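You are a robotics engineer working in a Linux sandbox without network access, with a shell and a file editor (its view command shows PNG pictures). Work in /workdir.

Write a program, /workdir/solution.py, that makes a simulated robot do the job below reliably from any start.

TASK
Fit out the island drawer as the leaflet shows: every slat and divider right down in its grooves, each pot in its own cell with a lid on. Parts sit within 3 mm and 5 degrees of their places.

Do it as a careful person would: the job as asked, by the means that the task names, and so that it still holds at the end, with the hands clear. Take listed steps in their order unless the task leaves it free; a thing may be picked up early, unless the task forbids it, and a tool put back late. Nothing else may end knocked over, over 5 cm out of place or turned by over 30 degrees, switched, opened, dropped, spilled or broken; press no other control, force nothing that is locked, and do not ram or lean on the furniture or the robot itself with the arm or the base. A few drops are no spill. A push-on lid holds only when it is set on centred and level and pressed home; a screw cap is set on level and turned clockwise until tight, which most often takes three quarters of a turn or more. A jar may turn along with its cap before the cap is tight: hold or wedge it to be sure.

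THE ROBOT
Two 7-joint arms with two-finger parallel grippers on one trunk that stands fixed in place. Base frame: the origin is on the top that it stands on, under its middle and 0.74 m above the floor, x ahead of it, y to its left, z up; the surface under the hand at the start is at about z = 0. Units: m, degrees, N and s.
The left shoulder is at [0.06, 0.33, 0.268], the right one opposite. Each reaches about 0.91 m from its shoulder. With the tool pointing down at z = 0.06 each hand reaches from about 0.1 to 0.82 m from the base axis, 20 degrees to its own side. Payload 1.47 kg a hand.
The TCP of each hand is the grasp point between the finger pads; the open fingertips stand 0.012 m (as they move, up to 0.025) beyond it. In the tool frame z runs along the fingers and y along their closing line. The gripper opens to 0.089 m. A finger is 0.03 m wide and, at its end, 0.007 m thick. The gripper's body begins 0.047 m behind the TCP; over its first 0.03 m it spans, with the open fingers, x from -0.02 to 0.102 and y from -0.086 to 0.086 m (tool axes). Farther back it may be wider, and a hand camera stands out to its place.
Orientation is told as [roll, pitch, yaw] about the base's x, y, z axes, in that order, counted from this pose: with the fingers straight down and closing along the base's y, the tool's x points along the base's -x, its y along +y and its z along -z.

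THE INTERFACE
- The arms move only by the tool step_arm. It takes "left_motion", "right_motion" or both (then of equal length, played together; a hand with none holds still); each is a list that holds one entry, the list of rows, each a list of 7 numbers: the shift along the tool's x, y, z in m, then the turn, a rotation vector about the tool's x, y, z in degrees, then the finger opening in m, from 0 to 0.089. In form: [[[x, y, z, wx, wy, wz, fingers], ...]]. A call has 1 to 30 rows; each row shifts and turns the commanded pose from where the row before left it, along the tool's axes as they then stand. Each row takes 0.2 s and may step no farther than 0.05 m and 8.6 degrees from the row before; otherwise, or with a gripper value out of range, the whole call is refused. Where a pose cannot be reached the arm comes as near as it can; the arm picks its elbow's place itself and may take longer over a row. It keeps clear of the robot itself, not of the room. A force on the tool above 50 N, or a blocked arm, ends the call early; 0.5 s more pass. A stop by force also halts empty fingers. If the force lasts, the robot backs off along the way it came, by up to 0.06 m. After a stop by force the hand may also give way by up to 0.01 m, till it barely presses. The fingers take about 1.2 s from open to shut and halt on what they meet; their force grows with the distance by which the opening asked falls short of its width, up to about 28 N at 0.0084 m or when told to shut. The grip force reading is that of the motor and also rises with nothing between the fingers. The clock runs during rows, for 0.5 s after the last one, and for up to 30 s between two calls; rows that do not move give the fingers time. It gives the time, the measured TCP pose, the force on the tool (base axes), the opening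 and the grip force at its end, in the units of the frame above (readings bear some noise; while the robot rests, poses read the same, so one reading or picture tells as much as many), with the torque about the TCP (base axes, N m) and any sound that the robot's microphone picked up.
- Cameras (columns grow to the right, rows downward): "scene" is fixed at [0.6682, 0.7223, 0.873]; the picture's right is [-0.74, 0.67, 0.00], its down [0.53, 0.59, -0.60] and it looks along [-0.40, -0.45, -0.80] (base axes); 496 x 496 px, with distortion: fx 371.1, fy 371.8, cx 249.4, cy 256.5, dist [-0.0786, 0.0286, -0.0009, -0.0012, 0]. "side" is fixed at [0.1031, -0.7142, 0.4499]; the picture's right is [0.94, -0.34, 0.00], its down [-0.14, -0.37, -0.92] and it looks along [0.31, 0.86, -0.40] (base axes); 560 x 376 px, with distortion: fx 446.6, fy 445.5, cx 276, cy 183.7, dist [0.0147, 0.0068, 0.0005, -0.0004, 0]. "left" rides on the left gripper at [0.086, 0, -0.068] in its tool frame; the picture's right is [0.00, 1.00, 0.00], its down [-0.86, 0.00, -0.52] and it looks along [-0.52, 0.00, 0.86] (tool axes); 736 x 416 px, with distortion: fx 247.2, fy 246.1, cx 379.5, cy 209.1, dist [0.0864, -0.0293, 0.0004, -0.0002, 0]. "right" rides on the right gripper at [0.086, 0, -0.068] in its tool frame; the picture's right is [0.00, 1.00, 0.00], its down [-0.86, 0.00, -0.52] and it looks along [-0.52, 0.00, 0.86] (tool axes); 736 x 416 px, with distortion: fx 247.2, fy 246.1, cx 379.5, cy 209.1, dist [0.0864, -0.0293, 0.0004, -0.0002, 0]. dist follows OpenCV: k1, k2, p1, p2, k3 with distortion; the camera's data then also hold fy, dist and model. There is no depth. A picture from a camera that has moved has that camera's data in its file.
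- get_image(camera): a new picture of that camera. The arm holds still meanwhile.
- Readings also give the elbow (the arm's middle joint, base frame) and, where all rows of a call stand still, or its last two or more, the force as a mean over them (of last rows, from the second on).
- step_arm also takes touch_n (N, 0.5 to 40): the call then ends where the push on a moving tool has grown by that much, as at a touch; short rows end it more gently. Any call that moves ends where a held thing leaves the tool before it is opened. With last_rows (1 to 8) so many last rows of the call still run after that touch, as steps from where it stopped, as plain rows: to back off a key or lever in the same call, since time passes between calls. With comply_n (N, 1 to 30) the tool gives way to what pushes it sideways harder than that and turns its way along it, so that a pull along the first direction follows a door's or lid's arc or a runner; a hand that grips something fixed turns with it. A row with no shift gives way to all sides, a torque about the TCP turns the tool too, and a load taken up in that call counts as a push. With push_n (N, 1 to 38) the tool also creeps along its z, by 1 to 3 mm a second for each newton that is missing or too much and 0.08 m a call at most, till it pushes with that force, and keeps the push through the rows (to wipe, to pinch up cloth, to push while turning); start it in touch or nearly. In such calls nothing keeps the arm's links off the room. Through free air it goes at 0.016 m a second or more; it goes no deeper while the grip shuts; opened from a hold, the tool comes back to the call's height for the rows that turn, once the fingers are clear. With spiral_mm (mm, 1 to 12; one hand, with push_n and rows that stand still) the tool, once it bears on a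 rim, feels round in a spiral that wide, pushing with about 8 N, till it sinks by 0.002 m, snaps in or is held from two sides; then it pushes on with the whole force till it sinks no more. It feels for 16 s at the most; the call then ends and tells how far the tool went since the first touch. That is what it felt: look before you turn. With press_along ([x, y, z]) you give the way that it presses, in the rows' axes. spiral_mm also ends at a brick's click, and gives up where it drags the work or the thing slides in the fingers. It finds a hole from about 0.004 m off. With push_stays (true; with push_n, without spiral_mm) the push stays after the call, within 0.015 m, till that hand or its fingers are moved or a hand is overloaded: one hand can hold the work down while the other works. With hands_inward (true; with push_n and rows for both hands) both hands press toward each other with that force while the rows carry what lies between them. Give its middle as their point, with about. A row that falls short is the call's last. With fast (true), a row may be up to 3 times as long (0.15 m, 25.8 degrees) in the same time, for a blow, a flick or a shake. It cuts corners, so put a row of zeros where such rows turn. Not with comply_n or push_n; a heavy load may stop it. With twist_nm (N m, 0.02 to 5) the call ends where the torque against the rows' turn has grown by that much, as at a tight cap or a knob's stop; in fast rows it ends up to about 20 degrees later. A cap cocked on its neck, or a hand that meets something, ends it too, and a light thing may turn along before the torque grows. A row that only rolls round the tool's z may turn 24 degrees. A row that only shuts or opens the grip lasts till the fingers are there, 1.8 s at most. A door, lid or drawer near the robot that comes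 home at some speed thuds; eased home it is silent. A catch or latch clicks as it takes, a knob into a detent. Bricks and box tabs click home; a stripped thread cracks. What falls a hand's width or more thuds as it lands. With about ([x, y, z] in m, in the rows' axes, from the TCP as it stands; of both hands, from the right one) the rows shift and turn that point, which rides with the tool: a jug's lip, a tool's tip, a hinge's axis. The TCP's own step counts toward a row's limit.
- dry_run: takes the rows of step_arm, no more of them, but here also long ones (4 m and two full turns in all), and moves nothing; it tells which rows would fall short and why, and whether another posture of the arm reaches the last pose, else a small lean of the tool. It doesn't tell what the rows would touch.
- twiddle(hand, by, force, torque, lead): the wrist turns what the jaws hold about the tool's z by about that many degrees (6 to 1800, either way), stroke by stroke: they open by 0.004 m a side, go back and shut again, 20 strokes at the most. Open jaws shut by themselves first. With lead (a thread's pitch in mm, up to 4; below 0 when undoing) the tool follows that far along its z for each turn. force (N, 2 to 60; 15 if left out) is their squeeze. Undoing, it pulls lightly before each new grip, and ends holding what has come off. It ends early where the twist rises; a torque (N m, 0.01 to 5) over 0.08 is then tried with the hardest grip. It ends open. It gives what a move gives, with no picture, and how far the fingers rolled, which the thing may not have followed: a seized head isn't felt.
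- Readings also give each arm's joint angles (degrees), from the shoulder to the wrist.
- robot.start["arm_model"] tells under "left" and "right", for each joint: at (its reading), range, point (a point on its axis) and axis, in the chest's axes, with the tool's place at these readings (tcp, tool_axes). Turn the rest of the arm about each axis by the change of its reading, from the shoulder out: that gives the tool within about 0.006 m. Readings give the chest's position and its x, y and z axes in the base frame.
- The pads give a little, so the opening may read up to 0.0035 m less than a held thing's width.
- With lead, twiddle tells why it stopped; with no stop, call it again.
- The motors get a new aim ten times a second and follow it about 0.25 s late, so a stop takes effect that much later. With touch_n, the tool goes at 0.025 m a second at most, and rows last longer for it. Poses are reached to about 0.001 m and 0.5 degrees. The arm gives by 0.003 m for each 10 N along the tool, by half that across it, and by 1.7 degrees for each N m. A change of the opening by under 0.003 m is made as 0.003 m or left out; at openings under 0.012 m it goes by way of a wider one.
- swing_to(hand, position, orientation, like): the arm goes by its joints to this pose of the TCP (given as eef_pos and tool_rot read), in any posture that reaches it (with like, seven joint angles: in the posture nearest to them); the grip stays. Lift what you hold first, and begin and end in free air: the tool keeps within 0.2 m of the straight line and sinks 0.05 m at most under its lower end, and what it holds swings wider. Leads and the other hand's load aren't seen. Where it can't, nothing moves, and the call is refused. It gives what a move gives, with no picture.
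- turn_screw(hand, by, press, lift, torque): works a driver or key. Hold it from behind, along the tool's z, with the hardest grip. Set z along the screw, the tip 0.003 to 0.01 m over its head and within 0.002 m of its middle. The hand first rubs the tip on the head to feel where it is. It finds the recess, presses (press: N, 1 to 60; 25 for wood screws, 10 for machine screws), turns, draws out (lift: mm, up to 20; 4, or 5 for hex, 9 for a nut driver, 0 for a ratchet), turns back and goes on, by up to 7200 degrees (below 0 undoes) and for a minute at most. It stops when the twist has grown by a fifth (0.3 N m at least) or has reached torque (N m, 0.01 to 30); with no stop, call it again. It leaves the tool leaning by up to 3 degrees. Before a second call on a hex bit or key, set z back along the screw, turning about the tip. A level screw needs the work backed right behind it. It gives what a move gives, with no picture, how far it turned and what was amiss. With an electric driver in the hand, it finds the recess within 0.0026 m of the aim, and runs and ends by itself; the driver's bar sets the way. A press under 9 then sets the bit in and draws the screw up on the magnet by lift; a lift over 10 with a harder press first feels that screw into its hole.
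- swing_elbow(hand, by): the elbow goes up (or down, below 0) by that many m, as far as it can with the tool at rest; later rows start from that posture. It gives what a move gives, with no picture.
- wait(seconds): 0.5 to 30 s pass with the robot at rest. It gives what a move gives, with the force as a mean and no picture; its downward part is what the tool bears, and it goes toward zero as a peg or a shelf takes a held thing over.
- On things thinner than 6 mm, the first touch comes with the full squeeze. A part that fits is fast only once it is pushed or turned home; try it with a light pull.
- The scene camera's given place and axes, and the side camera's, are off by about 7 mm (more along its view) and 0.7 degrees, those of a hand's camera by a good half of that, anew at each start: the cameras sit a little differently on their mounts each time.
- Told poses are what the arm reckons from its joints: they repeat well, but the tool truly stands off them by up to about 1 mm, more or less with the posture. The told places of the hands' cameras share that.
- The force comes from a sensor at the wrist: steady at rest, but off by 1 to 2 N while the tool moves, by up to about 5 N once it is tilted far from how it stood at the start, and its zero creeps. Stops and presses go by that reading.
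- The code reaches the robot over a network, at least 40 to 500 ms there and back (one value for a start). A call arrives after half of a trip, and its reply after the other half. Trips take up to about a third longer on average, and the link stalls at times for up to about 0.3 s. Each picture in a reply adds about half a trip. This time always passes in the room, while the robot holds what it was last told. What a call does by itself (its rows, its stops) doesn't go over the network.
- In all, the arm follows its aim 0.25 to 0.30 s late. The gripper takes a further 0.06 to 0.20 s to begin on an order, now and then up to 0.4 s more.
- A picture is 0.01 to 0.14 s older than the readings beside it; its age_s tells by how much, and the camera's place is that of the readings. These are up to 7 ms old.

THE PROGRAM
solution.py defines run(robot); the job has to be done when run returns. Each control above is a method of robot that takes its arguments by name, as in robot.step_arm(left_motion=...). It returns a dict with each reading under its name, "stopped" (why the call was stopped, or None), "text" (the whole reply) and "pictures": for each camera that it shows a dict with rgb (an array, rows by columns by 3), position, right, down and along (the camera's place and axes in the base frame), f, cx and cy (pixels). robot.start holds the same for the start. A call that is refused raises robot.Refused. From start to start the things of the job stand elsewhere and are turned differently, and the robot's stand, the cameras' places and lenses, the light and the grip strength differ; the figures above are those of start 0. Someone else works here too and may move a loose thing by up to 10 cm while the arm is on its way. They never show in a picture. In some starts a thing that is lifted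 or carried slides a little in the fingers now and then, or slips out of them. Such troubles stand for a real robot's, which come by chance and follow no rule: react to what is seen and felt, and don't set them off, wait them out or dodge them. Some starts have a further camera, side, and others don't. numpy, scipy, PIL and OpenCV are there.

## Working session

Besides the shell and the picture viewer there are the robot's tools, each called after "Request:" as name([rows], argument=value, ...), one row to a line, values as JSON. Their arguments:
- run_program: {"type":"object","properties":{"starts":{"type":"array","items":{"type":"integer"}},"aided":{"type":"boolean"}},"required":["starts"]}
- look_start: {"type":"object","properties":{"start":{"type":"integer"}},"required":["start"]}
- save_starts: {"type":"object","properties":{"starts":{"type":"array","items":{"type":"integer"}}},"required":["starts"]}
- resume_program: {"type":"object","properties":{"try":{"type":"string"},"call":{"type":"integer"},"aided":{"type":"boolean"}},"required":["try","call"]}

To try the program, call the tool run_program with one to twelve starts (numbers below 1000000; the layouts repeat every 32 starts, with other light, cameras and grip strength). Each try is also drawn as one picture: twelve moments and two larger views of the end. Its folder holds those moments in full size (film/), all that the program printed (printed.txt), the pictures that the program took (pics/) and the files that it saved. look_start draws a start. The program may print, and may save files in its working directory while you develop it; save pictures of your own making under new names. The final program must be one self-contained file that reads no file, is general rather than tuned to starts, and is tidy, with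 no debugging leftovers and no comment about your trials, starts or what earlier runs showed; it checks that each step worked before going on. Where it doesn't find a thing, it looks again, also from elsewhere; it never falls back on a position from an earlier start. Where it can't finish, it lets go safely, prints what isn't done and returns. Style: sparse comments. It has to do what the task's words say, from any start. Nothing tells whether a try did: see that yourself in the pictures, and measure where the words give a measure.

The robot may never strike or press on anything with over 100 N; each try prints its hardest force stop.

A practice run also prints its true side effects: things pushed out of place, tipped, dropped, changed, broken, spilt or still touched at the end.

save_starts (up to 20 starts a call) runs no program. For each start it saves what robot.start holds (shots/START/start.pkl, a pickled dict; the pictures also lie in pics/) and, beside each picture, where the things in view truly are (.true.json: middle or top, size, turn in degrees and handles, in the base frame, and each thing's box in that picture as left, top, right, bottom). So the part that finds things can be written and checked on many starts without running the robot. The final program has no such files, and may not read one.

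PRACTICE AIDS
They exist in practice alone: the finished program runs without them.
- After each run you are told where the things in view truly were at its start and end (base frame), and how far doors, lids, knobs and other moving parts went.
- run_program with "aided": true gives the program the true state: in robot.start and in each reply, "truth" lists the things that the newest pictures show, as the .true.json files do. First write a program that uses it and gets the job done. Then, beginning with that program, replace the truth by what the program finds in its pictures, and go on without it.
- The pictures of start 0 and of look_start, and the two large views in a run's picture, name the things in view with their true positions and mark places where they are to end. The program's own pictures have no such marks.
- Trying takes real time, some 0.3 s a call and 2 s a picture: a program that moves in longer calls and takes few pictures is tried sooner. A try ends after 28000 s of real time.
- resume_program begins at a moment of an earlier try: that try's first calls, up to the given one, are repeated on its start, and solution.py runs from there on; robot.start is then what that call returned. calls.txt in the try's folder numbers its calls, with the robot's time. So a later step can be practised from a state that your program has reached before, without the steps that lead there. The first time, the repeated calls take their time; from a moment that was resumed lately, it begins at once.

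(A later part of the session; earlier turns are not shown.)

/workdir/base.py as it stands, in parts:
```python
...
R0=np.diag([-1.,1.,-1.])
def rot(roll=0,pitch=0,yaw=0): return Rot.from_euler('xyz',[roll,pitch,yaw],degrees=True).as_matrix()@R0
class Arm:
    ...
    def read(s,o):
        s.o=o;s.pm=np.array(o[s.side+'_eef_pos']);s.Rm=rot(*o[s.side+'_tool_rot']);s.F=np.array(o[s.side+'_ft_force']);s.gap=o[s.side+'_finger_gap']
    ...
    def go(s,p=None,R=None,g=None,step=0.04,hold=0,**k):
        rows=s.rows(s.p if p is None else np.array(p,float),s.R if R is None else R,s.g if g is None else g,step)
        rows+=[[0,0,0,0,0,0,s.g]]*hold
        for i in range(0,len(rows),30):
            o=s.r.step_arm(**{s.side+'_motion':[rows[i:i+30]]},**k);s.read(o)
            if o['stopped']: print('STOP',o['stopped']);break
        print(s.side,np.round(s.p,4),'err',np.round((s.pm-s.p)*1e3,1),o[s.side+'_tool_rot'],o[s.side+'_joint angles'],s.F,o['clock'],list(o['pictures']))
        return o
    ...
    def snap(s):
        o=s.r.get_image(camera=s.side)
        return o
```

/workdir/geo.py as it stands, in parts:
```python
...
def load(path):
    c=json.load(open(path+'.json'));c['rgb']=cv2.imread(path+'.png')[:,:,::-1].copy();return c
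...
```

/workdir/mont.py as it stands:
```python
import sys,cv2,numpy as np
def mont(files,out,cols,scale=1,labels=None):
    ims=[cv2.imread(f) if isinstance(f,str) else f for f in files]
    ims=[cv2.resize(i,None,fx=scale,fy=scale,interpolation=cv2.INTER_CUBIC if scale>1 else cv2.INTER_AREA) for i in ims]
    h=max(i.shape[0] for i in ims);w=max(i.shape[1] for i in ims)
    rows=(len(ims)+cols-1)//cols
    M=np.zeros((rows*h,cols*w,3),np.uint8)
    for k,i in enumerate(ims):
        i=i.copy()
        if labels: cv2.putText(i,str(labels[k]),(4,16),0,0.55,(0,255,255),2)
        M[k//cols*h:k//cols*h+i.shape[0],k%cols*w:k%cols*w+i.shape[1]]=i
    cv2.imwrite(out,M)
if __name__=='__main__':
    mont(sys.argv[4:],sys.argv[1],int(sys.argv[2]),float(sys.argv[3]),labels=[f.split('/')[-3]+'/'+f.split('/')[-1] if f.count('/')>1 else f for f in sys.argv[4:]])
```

View /workdir/tmp/m.png

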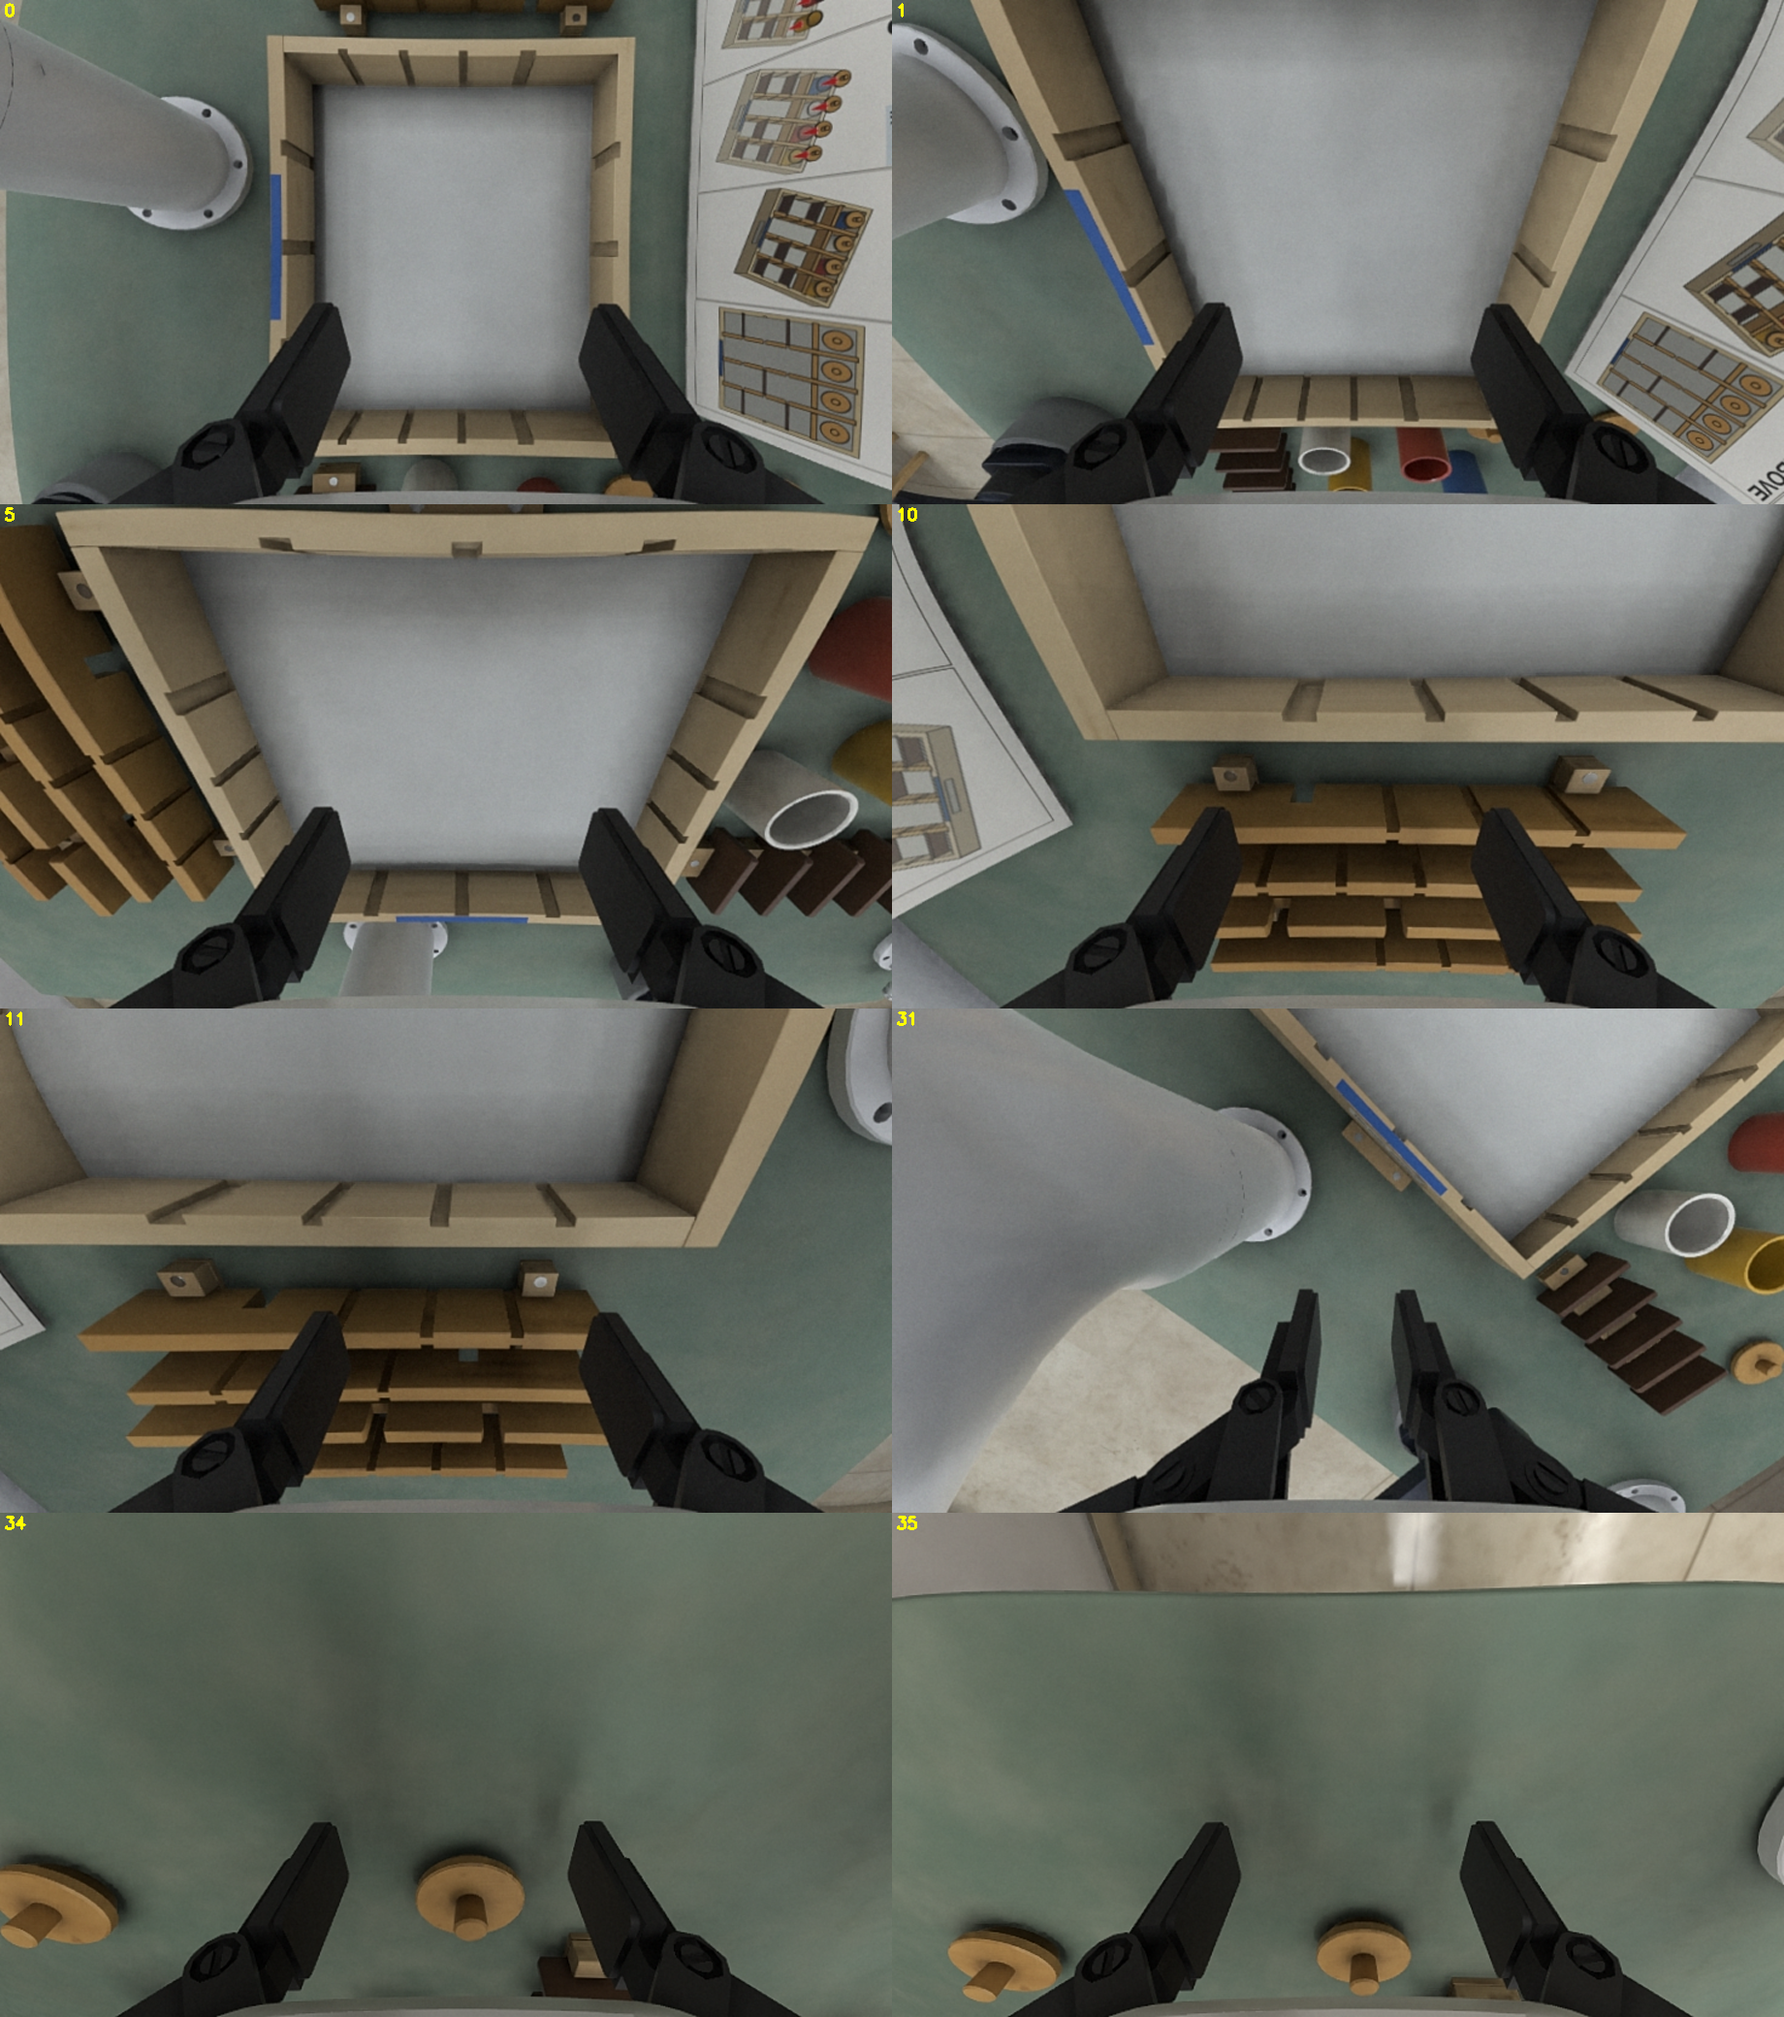

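```bash
cd /workdir && cat > fit0.py <<'E'
import numpy as np, cv2, pickle
from scipy.spatial.transform import Rotation as Rot
from scipy.optimize import least_squares
def T(R=np.eye(3),p=(0,0,0)):
    M=np.eye(4);M[:3,:3]=R;M[:3,3]=p;return M
def ex(v): return T(Rot.from_rotvec(v[3:]).as_matrix(),v[:3])
def ap(M,P): return P@M[:3,:3].T+M[:3,3]
inv=np.linalg.inv
def told(v):
    R=np.array([v['right'],v['down'],v['along']]).T;u,_,w=np.linalg.svd(R);return T(u@w,v['position'])
def pix(c,q,dk=(0,0,0,0,0,0)):
    z=np.maximum(q[...,2],1e-3);x=q[...,0]/z;y=q[...,1]/z;k1,k2,p1,p2,k3=c['dist'];r2=np.minimum(x*x+y*y,3.6)
    d=1+(k1+dk[4])*r2+(k2+dk[5])*r2*r2
    return np.stack([(c['f']+dk[0])*(x*d+2*p1*x*y+p2*(r2+2*x*x))+c['cx']+dk[2],(c['fy']+dk[1])*(y*d+p1*(r2+2*y*y)+2*p2*x*y)+c['cy']+dk[3]],-1)
def inside(B,P): return ((P[:,None]>B[None,:,0])&(P[:,None]<B[None,:,1])).all(2).any(1)
def samples(B,step):
    I=[];U=[];A=[]
    for i,b in enumerate(B):
        for a in range(3):
            n=max(1,int((b[1,a]-b[0,a])/step));o=[k for k in range(3) if k!=a]
            for s in (0,1):
                for t in (0,1):
                    u=np.zeros((n,3));u[:,a]=(np.arange(n)+.5)/n;u[:,o[0]]=s;u[:,o[1]]=t
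                    U.append(u);I+=[i]*n;A+=[a]*n
    I=np.array(I);U=np.vstack(U);A=np.array(A);P=B[I,0]+U*(B[I,1]-B[I,0]);E=np.eye(3)
    c=sum(inside(B,P+2e-5*(s*E[(A+1)%3]+t*E[(A+2)%3])).astype(int) for s in(-1,1) for t in(-1,1))
    k=(c==1)|(c==3)
    return I[k],U[k],E[A[k]],c[k]
def hidden(B,P,c):
    d=c-P;L=np.linalg.norm(d,axis=1,keepdims=True);d=d/L;d[np.abs(d)<1e-9]=1e-9
    t0=(B[None,:,0]-P[:,None])/d[:,None];t1=(B[None,:,1]-P[:,None])/d[:,None]
    lo=np.minimum(t0,t1).max(2);hi=np.maximum(t0,t1).min(2)
    return ((hi>np.maximum(lo,0)+1e-4)&(lo<L)).any(1)
def prep(v,gamma=1):
    v['img']=cv2.GaussianBlur((v['rgb'].astype(np.float32)/128)**gamma*128/gamma,(0,0),0.6)
    m=np.zeros(v['rgb'].shape[:2],np.uint8)
    cv2.fillPoly(m,[np.array([[250,240],[285,240],[300,300],[250,400],[520,400],[465,300],[480,240],[520,240],[640,375],[720,416],[40,416],[130,375]])],1)
    v['mask']=m
def measure(v,uv,n,rng):
    s=np.arange(-rng-1,rng+1.01,0.5);t=np.stack([-n[:,1],n[:,0]],1)
    pr=0
    for a in(-1,0,1):
        m=(uv[:,None]+s[None,:,None]*n[:,None]+a*t[:,None]).astype(np.float32)
        pr=pr+cv2.remap(v['img'],m[...,0],m[...,1],cv2.INTER_CUBIC,borderMode=cv2.BORDER_REPLICATE)/3
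    g=np.linalg.norm(pr[:,2:]-pr[:,:-2],axis=2);s=s[2:-2]
    pk=(g[:,1:-1]>=g[:,2:])&(g[:,1:-1]>g[:,:-2])
    sc=pk*g[:,1:-1]*np.exp(-.5*(s/rng*1.3)**2);k=sc.argmax(1);r=np.arange(len(k))
    a,b,c=g[r,k],g[r,k+1],g[r,k+2]
    off=s[k]+0.25*(a-c)/np.minimum(a-2*b+c,-1e-6)
    return off,b*(sc[r,k]>0)
def wall(ax,sgn,inner,th,half,z0,z1,gs):
    out=[]
    def bx(a0,a1,b0,b1):
        a0,a1=sorted((sgn*a0,sgn*a1));lo=[0,0,z0];hi=[0,0,z1];lo[ax],hi[ax]=a0,a1;lo[1-ax],hi[1-ax]=b0,b1;out.append([lo,hi])
    e=-half
    for c,w,d in gs:
        bx(inner,inner+th,e,c-w/2);bx(inner+d,inner+th,c-w/2,c+w/2);e=c+w/2
    bx(inner,inner+th,e,half);return out
def drawer(p):
    B=[]
    for s in(-1,1):
        B+=wall(0,s,p['ix'],p['th'],p['iy']+p['th'],0,p['H'],[(k*p['pitch'],p['gw'],p['gd']) for k in(-1,0,1)])
        B+=wall(1,s,p['iy'],p['th'],p['ix'],0,p['H'],[(p[k],p['dw'],p['dd']) for k in('d1','d2','d3')]+[(p['cx'],p['gw'],p['gd'])])
    B.append([[-p['ix'],-p['iy'],0],[p['ix'],p['iy'],p['fl']]])
    return np.array(B)
def draw(v,uv,off=None,n=None,sc=2):
    im=cv2.resize(v['rgb'][:,:,::-1],None,fx=sc,fy=sc,interpolation=cv2.INTER_CUBIC)
    for i,q in enumerate(uv):
        cv2.circle(im,tuple(np.round(((q+.5)*sc-.5)*16).astype(int)),10,(0,0,255),-1,cv2.LINE_AA,4)
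    return im
def collect(v,C,B,S,rng,dk=np.zeros(6),occ=()):
    I,U,D,cc=S;P=B[I,0]+U*(B[I,1]-B[I,0]);Ci=inv(C)
    q=ap(Ci,P);uv=pix(v,q,dk);t=pix(v,ap(Ci,P+1e-4*D),dk)-uv;ln=np.linalg.norm(t,axis=1);t/=ln[:,None]+1e-12;n=np.stack([-t[:,1],t[:,0]],1)
    ok=(q[:,2]>0.02)&(uv[:,0]>5)&(uv[:,0]<730)&(uv[:,1]>5)&(uv[:,1]<398)&((q[:,0]**2+q[:,1]**2)<2.8*q[:,2]**2)&(ln>0.04)
    k=np.where(ok)[0];k=k[v['mask'][uv[k,1].astype(int),uv[k,0].astype(int)]==0];k=k[~hidden(B,P[k],C[:3,3])]
    for Bo,M in occ: k=k[~hidden(Bo,ap(M,P[k]),ap(M,C[:3,3]))]
    if len(k)==0: return k,uv[k],n[k],np.zeros(0),uv[k]
    off,st=measure(v,uv[k],n[k],rng);g=st>6
    return k[g],(uv[k]+off[:,None]*n[k])[g],n[k][g],np.minimum(st[g]/20,1),uv[k]
E
cat > fit1.py <<'E'
from fit0 import *
from mont import mont
import sys
V=pickle.load(open('runs/004_start1/views.pkl','rb'))[:12]
gamma=float(sys.argv[1]);usek=float(sys.argv[2]);free=float(sys.argv[3])
for v in V: prep(v,gamma)
p0=dict(ix=.135,iy=.158,th=.014,H=.066,fl=.01,pitch=.082,gw=.014,gd=.0045,dw=.008,dd=.0035,d1=-.09,d2=-.04,d3=.01,cx=.06)
K=list(p0);x=np.r_[np.zeros(6),.33,.25,0,0,np.zeros(6),[p0[k] for k in K],np.zeros(6*len(V))]
def un(x,i):
    W=ex(np.r_[x[6:9],0,0,x[9]]);o=16+len(K)+6*i
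    return inv(W)@told(V[i])@ex(x[:6])@ex(x[o:o+6]),x[10:16]
for rng in (10,7,5,3,2,2,1.5,1.5):
    B=drawer(dict(zip(K,x[16:])));S=samples(B,0.004)
    M=[collect(v,un(x,i)[0],B,S,rng,x[10:16]) for i,v in enumerate(V)]
    def res(x):
        B=drawer(dict(zip(K,x[16:])));P=B[S[0],0]+S[1]*(B[S[0],1]-B[S[0],0]);r=[]
        for i,(v,(k,m,n,w,_)) in enumerate(zip(V,M)):
            C,dk=un(x,i);r.append(((pix(v,ap(inv(C),P[k]),dk)-m)*n).sum(1)*w)
        return np.concatenate(r)
    pw=np.r_[np.zeros(10),np.array([1,1,1,1,300,300])*(0.1 if usek and rng<4 else 1e3),np.full(len(K),2e4 if rng>8 else 10),np.tile([1e3]*3+[300]*3,len(V))*(10 if free and rng<4 else 1e4)];pw[16:21]=0
    x0=np.r_[np.zeros(16),[p0[k] for k in K],np.zeros(6*len(V))]
    r=res(x);J=np.stack([(res(x+1e-6*e)-r)/1e-6 for e in np.eye(len(x))],1);d=0*x
    for it in range(10):
        w=1/(1+((r+J@d)/(rng*0.2))**2);d=-np.linalg.solve((J.T*w)@J+np.diag(pw**2),(J.T*w)@r+pw**2*(x-x0))
    x=x+d;r=res(x);print(rng,len(r),np.median(np.abs(r)))
np.set_printoptions(suppress=True,precision=2,linewidth=150)
print('he',x[:3]*1e3,np.degrees(x[3:6]),'pose',x[6:9]*1e3,np.degrees(x[9]),'k',x[10:14],x[14:16]*1e3);print({k:round(float(a*1e3),2) for k,a in zip(K,x[16:])})
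if free: print(x[16+len(K):].reshape(-1,6)*[1e3,1e3,1e3,57.3,57.3,57.3])
mont([draw(V[i],M[i][4]) for i in (0,5)],'tmp/m.png',1)
E
python3 fit1.py 1 0 0;python3 fit1.py 2.2 1 1 | tail -15;python3 fit1.py 1 1 1 | tail -15
```

```text
10 10012 2.4801745086471665
7 10025 1.1191667831994412
5 10246 0.6380664735726804
3 7204 0.5513260416771371
2 7362 0.4027766728524824
2 6579 0.38621946153722747
1.5 6258 0.3301395258847274
1.5 6321 0.32220284358012025
he [-1.24  3.24 -2.39] [-0.23 -0.08 -0.31] pose [323.96 250.63  -5.97] 0.10952423185092745 k [ 0. -0. -0. -0.] [-0. -0.]
{'ix': 132.14, 'iy': 158.33, 'th': 4.87, 'H': 75.1, 'fl': 16.19, 'pitch': 82.62, 'gw': 13.38, 'gd': 5.01, 'dw': 7.05, 'dd': -1.13, 'd1': -91.5, 'd2': -41.89, 'd3': 13.05, 'cx': 59.17}
10 9124 2.3115022143253223
7 8891 1.3882106255765614
5 8890 0.7386924343863377
3 7694 0.2706992758433312
2 6950 0.17624728161740372
2 8473 0.18342810056571573
1.5 4519 0.3597569287726322
1.5 6889 0.23242649692192124
he [-1.15  1.27  2.75] [-0.23 -0.1  -0.32] pose [323.85 250.66  -9.04] 0.14135357527777692 k [-2.19 -2.29  0.01 -1.85] [-9.86  2.18]
{'ix': 131.43, 'iy': 158.26, 'th': 5.26, 'H': 75.32, 'fl': 17.82, 'pitch': 82.07, 'gw': 13.38, 'gd': 5.11, 'dw': 7.57, 'dd': -0.07, 'd1': -91.73, 'd2': -42.81, 'd3': 13.5, 'cx': 59.19}
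[[-0.03 -0.02 -0.01  0.   -0.01 -0.  ]
 [ 0.03 -0.02  0.06  0.01  0.    0.01]
 [-0.02  0.02  0.01 -0.   -0.    0.  ]
 [ 0.   -0.04 -0.06  0.   -0.   -0.  ]
 [ 0.04  0.01 -0.03 -0.    0.01  0.01]
 [ 0.01  0.03 -0.04  0.    0.    0.  ]
 [ 0.02  0.02  0.   -0.    0.    0.  ]
 [ 0.02  0.09 -0.02 -0.02  0.01  0.01]
 [-0.07 -0.02  0.01  0.   -0.01 -0.01]
 [ 0.    0.01  0.04  0.    0.   -0.01]
 [-0.04 -0.03  0.04 -0.   -0.01  0.  ]
 [ 0.03 -0.04  0.    0.    0.   -0.  ]]Traceback (most recent call last):
  File "/workdir/fit1.py", line 24, in <module>
    w=1/(1+((r+J@d)/(rng*0.2))**2);d=-np.linalg.solve((J.T*w)@J+np.diag(pw**2),(J.T*w)@r+pw**2*(x-x0))
                                      ~~~~~~~~~~~~~~~^^^^^^^^^^^^^^^^^^^^^^^^^^^^^^^^^^^^^^^^^^^^^^^^^
    r = gufunc(a, b, signature=signature)
    raise LinAlgError("Singular matrix")
numpy.linalg.LinAlgError: Singular matrix
```

View /workdir/tmp/m.png

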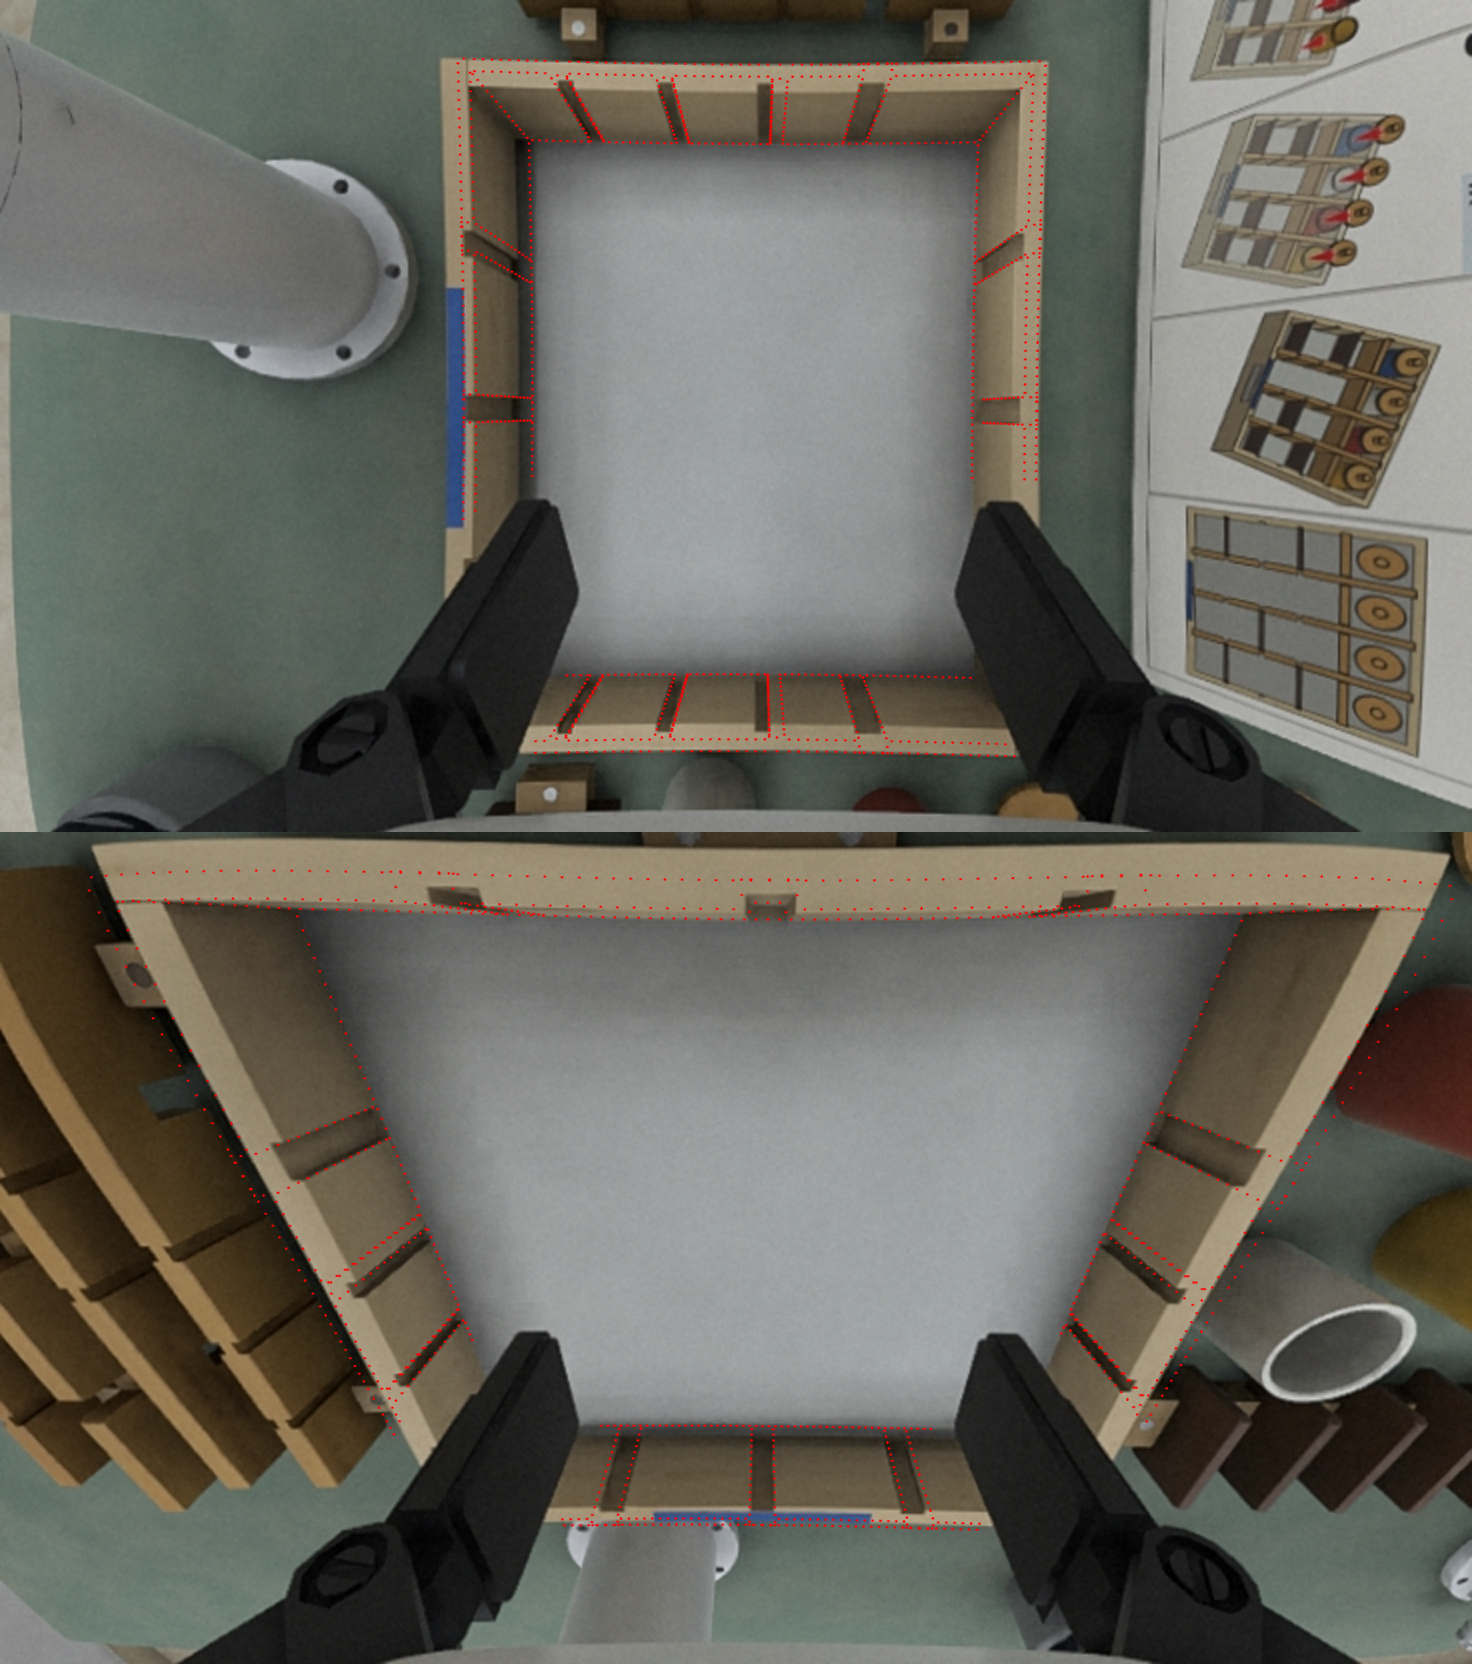

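```bash
cd /workdir && sed -i 's/H=.066,fl=.01/H=.058,fl=.008/; s/,.33,.25,0,0,/,.32,.25,0,0,/; s/cx=.06)/cx=.063)/; s/2e4 if rng>8 else 10/2e5 if rng>4 else 10/; s/(10,7,5,3,2,2,1.5,1.5)/(7,5,4,3,2,2,1.5,1.5)/' fit1.py && python3 fit1.py 1 0 0;python3 fit1.py 2.2 1 1 | tail -15 | head -3;python3 fit1.py 1 1 1 | tail -15; python3 -c "
import cv2;i=cv2.imread('tmp/m.png');cv2.imwrite('tmp/m.png',i[832:])"
```

```text
7 10348 0.4515339721605742
5 11073 0.2447797162922969
4 10978 0.1806603519677339
3 10791 0.1587272373298866
2 11009 0.15097397402414012
2 10788 0.1502903414359863
1.5 10901 0.14584128622244352
1.5 10729 0.1456090417662263
he [-1.37  3.51 -0.68] [-0.16 -0.07 -0.27] pose [319.97 250.64  -2.76] 0.08367278016378178 k [ 0. -0. -0. -0.] [-0. -0.]
{'ix': 135.13, 'iy': 158.14, 'th': 12.85, 'H': 58.05, 'fl': 12.31, 'pitch': 81.98, 'gw': 13.41, 'gd': 4.0, 'dw': 7.49, 'dd': 0.03, 'd1': -87.9, 'd2': -38.92, 'd3': 10.01, 'cx': 63.08}
1.5 9360 0.10375032698620204
he [-1.69  3.35 -0.47] [-0.12 -0.08 -0.22] pose [319.95 250.62  -3.98] 0.028407361044112702 k [-0.07 -0.11 -0.4  -0.39] [-0.81  0.2 ]
{'ix': 135.19, 'iy': 158.16, 'th': 12.65, 'H': 59.26, 'fl': 13.28, 'pitch': 81.94, 'gw': 13.62, 'gd': 4.03, 'dw': 7.77, 'dd': 4.12, 'd1': -87.91, 'd2': -39.01, 'd3': 10.01, 'cx': 63.02}
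1.5 10912 0.12008773456120878
he [-1.7   3.29 -0.49] [-0.13 -0.07 -0.22] pose [319.97 250.62  -3.7 ] 0.029161750611705475 k [-0.01 -0.04 -0.39 -0.42] [-0.07 -0.18]
{'ix': 135.13, 'iy': 158.12, 'th': 12.84, 'H': 58.87, 'fl': 13.17, 'pitch': 81.92, 'gw': 13.39, 'gd': 4.01, 'dw': 7.51, 'dd': 0.05, 'd1': -87.87, 'd2': -38.95, 'd3': 9.99, 'cx': 63.02}
[[-0.01  0.02 -0.06 -0.01 -0.   -0.  ]
 [-0.05  0.06 -0.04 -0.02 -0.01 -0.  ]
 [ 0.02  0.02 -0.02 -0.01  0.   -0.  ]
 [-0.04 -0.11 -0.09  0.02 -0.01 -0.  ]
 [ 0.07 -0.    0.02  0.    0.01  0.01]
 [ 0.03 -0.    0.02 -0.    0.01  0.01]
 [ 0.01 -0.    0.01  0.    0.    0.01]
 [ 0.01  0.03  0.06 -0.    0.    0.  ]
 [-0.07 -0.03  0.02  0.   -0.01 -0.02]
 [ 0.03  0.03  0.07  0.    0.01 -0.  ]
 [ 0.03 -0.07  0.05  0.    0.    0.  ]
 [-0.03  0.05 -0.03 -0.   -0.   -0.  ]]
```

View /workdir/tmp/m.png

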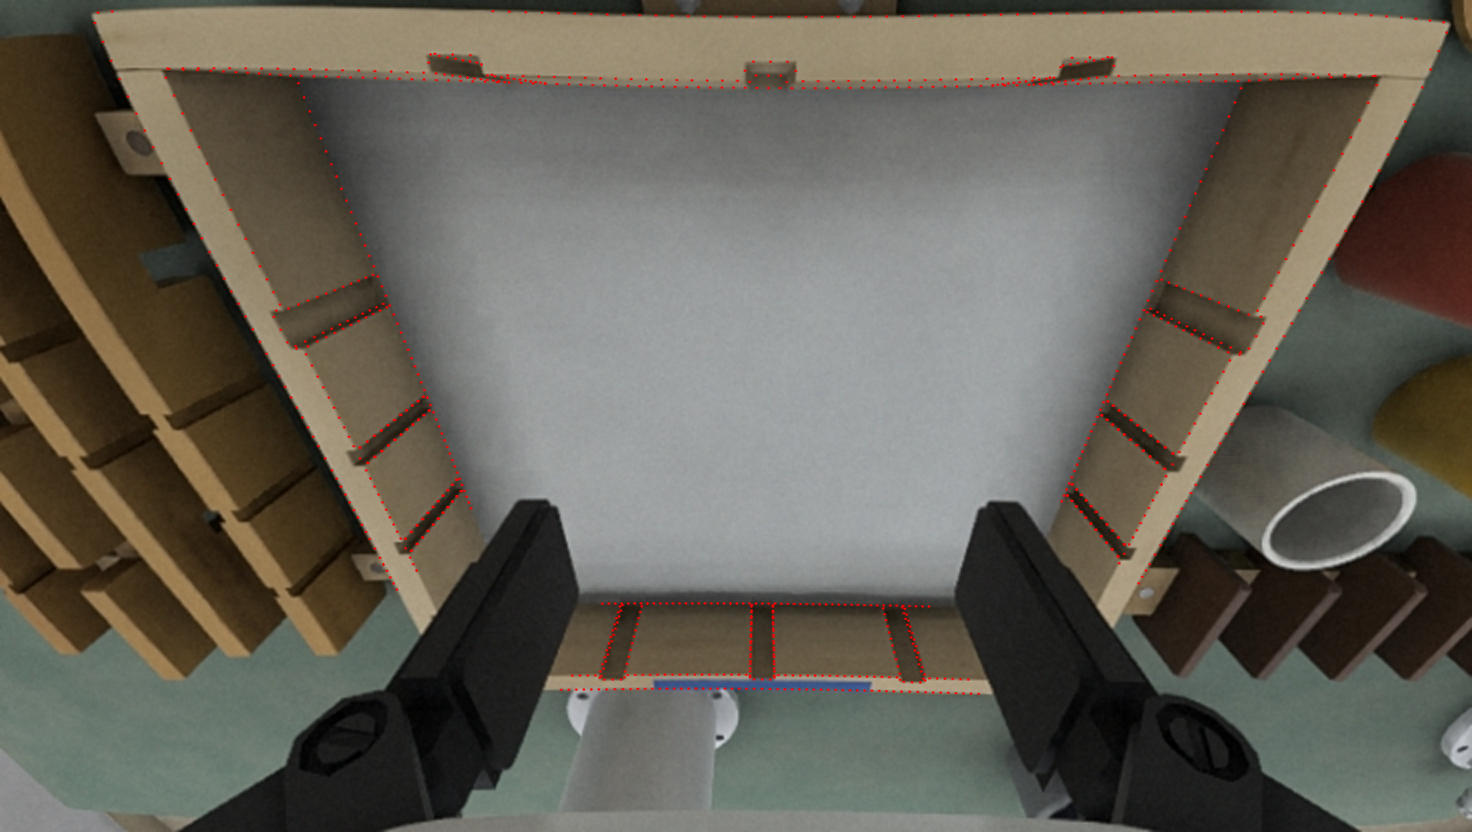

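```bash
cd /workdir && cat > kin.py <<'E'
import numpy as np
from scipy.spatial.transform import Rotation as Rot
def axis_turn(a,t):
    K=np.array([[0,-a[2],a[1]],[a[2],0,-a[0]],[-a[1],a[0],0]])
    return np.eye(3)+np.sin(t)*K+(1-np.cos(t))*K@K
class Kin:
    def __init__(s,start,side):
        m=start['arm_model'][side];A=np.array(start['chest axes']).T;c=np.array(start['chest position'])
        s.at=np.radians(m['at']);s.lim=np.radians(m['range']);s.pt=np.array(m['point'])@A.T+c
        s.ax=np.array(m['axis'])@A.T;s.ax/=np.linalg.norm(s.ax,axis=1)[:,None];s.tcp=A@m['tcp']+c;s.R=A@np.array(m['tool_axes']).T
        s.sg=np.sign(s.ax[0,2])
    def fk(s,q):
        R=np.eye(3);t=np.zeros(3);P=[];A=[]
        for i in range(7):
            P.append(R@s.pt[i]+t);A.append(R@s.ax[i]);R=R@axis_turn(s.ax[i],q[i]-s.at[i]);t=P[-1]-R@s.pt[i]
        return R@s.tcp+t,R@s.R,np.array(P),np.array(A)
    def ik(s,p,R,q3=0):
        w=p-0.247*R[:,2]-s.pt[0];az=np.arctan2(w[1],w[0]);h=np.arctan2(R[1,1],R[0,1])-np.pi/2
        q7=(h-az)%(2*np.pi)-np.pi
        q=np.array([s.sg*az-q3,-0.2,q3,2.3,0,0.9,-s.sg*q7]);free=[0,1,3,4,5,6]
        for it in range(40):
            pc,Rc,P,A=s.fk(q);e=np.r_[p-pc,0.3*Rot.from_matrix(R@Rc.T).as_rotvec()]
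            if np.linalg.norm(e)<2e-4: break
            J=np.c_[np.cross(A,pc-P),0.3*A].T[:,free];d=np.linalg.solve(J.T@J+1e-5*np.eye(6),J.T@e)
            q[free]+=d*min(1,0.4/np.abs(d).max())
        else: return None,-9
        q[6]=(q[6]+np.pi)%(2*np.pi)-np.pi
        return np.degrees(q),np.degrees(min((q-s.lim[:,0]).min(),(s.lim[:,1]-q).min()))
E
python3 -c "
from kin import *;from base import rot;import pickle
np.set_printoptions(suppress=True,precision=0)
st=pickle.load(open('shots/0/start.pkl','rb'));K=Kin(st,'left');KR=Kin(st,'right')
print(K.fk(np.radians([-7.5, -38.2, -26.6, 171.3, -22.7, 45.9, -102.8]))[0]*1e3)
for yaw in (-90,-270):
  for z in (0.05,0.12):
    for q3 in (0,30,60,80,-30,-60,-80): print(yaw,z,q3,K.ik(np.array([0.232,0.373,z]),rot(0,0,yaw),np.radians(q3)))
for pit in (-20,-10,10,20): print(pit,K.ik(np.array([0.232,0.373,.05]),rot(0,pit,-90)),KR.ik(np.array([0.232,0.373,.05]),rot(0,pit,-90)),KR.ik(np.array([0.38,0.373,.05]),rot(0,pit,-90)))
"
cat base.py kin.py > solution.py; cat >> solution.py <<'E'
import time
def run(robot):
    L=Arm(robot,'left');Rr=Arm(robot,'right');K=Kin(robot.start,'left')
    log=[];t0=time.time()
    def swing(p,R,q3=0):
        q,m=K.ik(np.array(p),R,np.radians(q3));print('ik',q,m)
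        if m<1: return False
        o=robot.swing_to(hand='left',position=[float(a) for a in p],orientation=Rot.from_matrix(R@R0).as_euler('xyz',degrees=True).tolist(),like=q.tolist());L.read(o);L.p=np.array(p);L.R=R
        print('swing',np.round((L.pm-L.p)*1e3,1),o['left_tool_rot'],o['left_joint angles'],o['clock'],o['stopped'],time.time()-t0);return True
    def view(c,R,A=L):
        if not swing(np.array(c)-R@np.array([0.086,0,-0.068]),R): return
        o=A.snap(); p=o['pictures'][A.side]
        log.append(dict(p,side=A.side,pm=A.pm,Rm=A.Rm,q=A.o[A.side+'_joint angles'],gap=A.gap))
    def waits(n):
        for i in range(n):
            o=robot.wait(seconds=0.5);L.read(o);print('  w',np.round((L.pm-L.p)*1e3,1),o['left_tool_rot'],L.F,o['left_ft_torque'],o['clock'],round(time.time()-t0,1))
    Rr.go([0.35,-0.45,0.3],rot(0,0,-90))
    swing([0.33,0.25,0.15],rot(0,0,-180));waits(6)
    L.go([0.33,0.25,0.09]);waits(6)
    for i in range(3):
        p=L.snap()['pictures']['left'];print(p['position'],p['right'],p['along'],time.time()-t0)
    for i in range(5): L.go(L.p+[0,0.0003,0])
    for i in range(5): L.go(L.p+[0.0003,0,0])
    for i in range(1,6): L.go(R=rot(0,0,-180+0.1*i))
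    for i in range(1,6): L.go(R=rot(0,0,-179.5-0.1*i))
    print(time.time()-t0)
    for g in (0.089,0.054,0.03,0.012,0.006):
        L.go([0.33,0.25,0.045],g=g,hold=3)
        p=L.snap()['pictures']['left'];log.append(dict(p,side='left',gap=L.gap))
        o=L.go([0.33,0.25,0.015],step=0.002,touch_n=3);print(L.gap,L.pm,o['stopped']);waits(2);L.p=L.pm.copy()
        L.go([0.33,0.25,0.045])
    print(o['text'])
    L.go([0.33,0.25,0.15],g=0.089)
    for c,pitch,yaw in (([0.33,0.55,0.26],31,-180),([0.45,0.55,0.2],0,-180),([0.38,0.5,0.16],0,-180),([0.33,0.72,0.16],0,-90),([0.33,0.6,0.2],20,-90),([0.33,0.42,0.2],0,-270),([0.3,0.55,0.17],0,0),([0.33,0.25,0.31],31,-90),([0.33,0.13,0.22],0,-270),([0.45,0.25,0.22],0,-180),([0.28,-0.07,0.17],0,-180),([0.22,0.04,0.17],0,-90),([0.22,-0.2,0.17],0,-270),([0.30,-0.16,0.17],0,-270),([0.42,-0.03,0.2],10,-180),([0.42,-0.1,0.35],20,-180),([0.4,-0.218,0.15],0,-180)):
        view(c,rot(0,pitch,yaw))
    swing([0.33,0.25,0.15],rot(0,0,-90))
    swing([0.232,0.373,0.12],rot(0,0,-90),60);L.go([0.232,0.373,0.08]);waits(2)
    pickle.dump(log,open('views.pkl','wb'))
E
```

```text
[271. 447.  95.]
-90 0.05 0 (array([-14., -48.,   0., 187.,   0.,  41.,  76.]), np.float64(-5.7515998716620125))
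-90 0.05 30 (array([-28., -50.,  30., 186.,  33.,  45.,  58.]), np.float64(-4.519054903466148))
-90 0.05 60 (array([-47., -64.,  60., 182.,  61.,  63.,  40.]), np.float64(-1.3609800588273604))
-90 0.05 80 (array([-61., -97.,  80., 180.,  80.,  97.,  29.]), np.float64(1.1213630418355423))
-90 0.05 -30 (array([  0., -50., -30., 186., -33.,  45.,  94.]), np.float64(-4.521700115642504))
-90 0.05 -60 (array([ 19., -64., -60., 182., -61.,  63., 111.]), np.float64(-1.3639113249713029))
-90 0.05 -80 (array([ 33., -97., -80., 180., -80.,  97., 122.]), np.float64(1.1195209958226042))
-90 0.12 0 (array([-14., -64.,   0., 180.,   0.,  65.,  76.]), np.float64(1.4868995029464416))
-90 0.12 30 (array([-38., -70.,  30., 178.,  30.,  71.,  53.]), np.float64(2.9096229965350098))
-90 0.12 60 (None, -9)
-90 0.12 80 (None, -9)
-90 0.12 -30 (array([ 10., -70., -30., 178., -30.,  71.,  99.]), np.float64(2.908524381336586))
-90 0.12 -60 (None, -9)
-90 0.12 -80 (None, -9)
-270 0.05 0 (array([ -14.,  -48.,    0.,  187.,    0.,   41., -104.]), np.float64(-5.742854889386634))
-270 0.05 30 (array([ -28.,  -50.,   30.,  186.,   33.,   45., -122.]), np.float64(-4.510228700225332))
-270 0.05 60 (array([ -47.,  -64.,   60.,  182.,   61.,   63., -140.]), np.float64(-1.352173718123406))
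-270 0.05 80 (array([ -61.,  -97.,   80.,  180.,   80.,   97., -151.]), np.float64(1.130887183705558))
-270 0.05 -30 (array([  0., -50., -30., 186., -33.,  45., -86.]), np.float64(-4.5128919943452885))
-270 0.05 -60 (array([ 19., -64., -60., 182., -61.,  63., -69.]), np.float64(-1.3551041597915723))
-270 0.05 -80 (array([ 33., -97., -80., 180., -80.,  97., -58.]), np.float64(1.1290430157517486))
-270 0.12 0 (array([ -14.,  -64.,    0.,  180.,    0.,   65., -104.]), np.float64(1.493032168926982))
-270 0.12 30 (array([ -38.,  -70.,   30.,  178.,   30.,   71., -127.]), np.float64(2.915603292985613))
-270 0.12 60 (None, -9)
-270 0.12 80 (None, -9)
-270 0.12 -30 (array([ 10., -70., -30., 178., -30.,  71., -81.]), np.float64(2.9144960607305177))
-270 0.12 -60 (None, -9)
-270 0.12 -80 (None, -9)
-20 (array([-31., -32.,   0., 178.,  24.,  47.,  41.]), np.float64(2.5039946536253996)) (None, -9) (None, -9)
-10 (array([-23., -41.,   0., 183.,  14.,  43.,  57.]), np.float64(-2.41634246567205)) (None, -9) (None, -9)
10 (array([ -5., -50.,   0., 188., -15.,  42.,  96.]), np.float64(-6.799383649035654)) (array([ 76.,  56.,   0.,  64.,   3.,  50., -16.]), np.float64(61.783728541445385)) (None, -9)
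20 (array([  5., -45.,   0., 186., -29.,  44., 117.]), np.float64(-5.2593046007152555)) (array([ 75.,  50.,   0.,  80.,  10.,  31., -22.]), np.float64(68.20133727296871)) (array([ 64.,  63.,   0.,  55.,  12.,  45., -34.]), np.float64(54.621722401771336))
```

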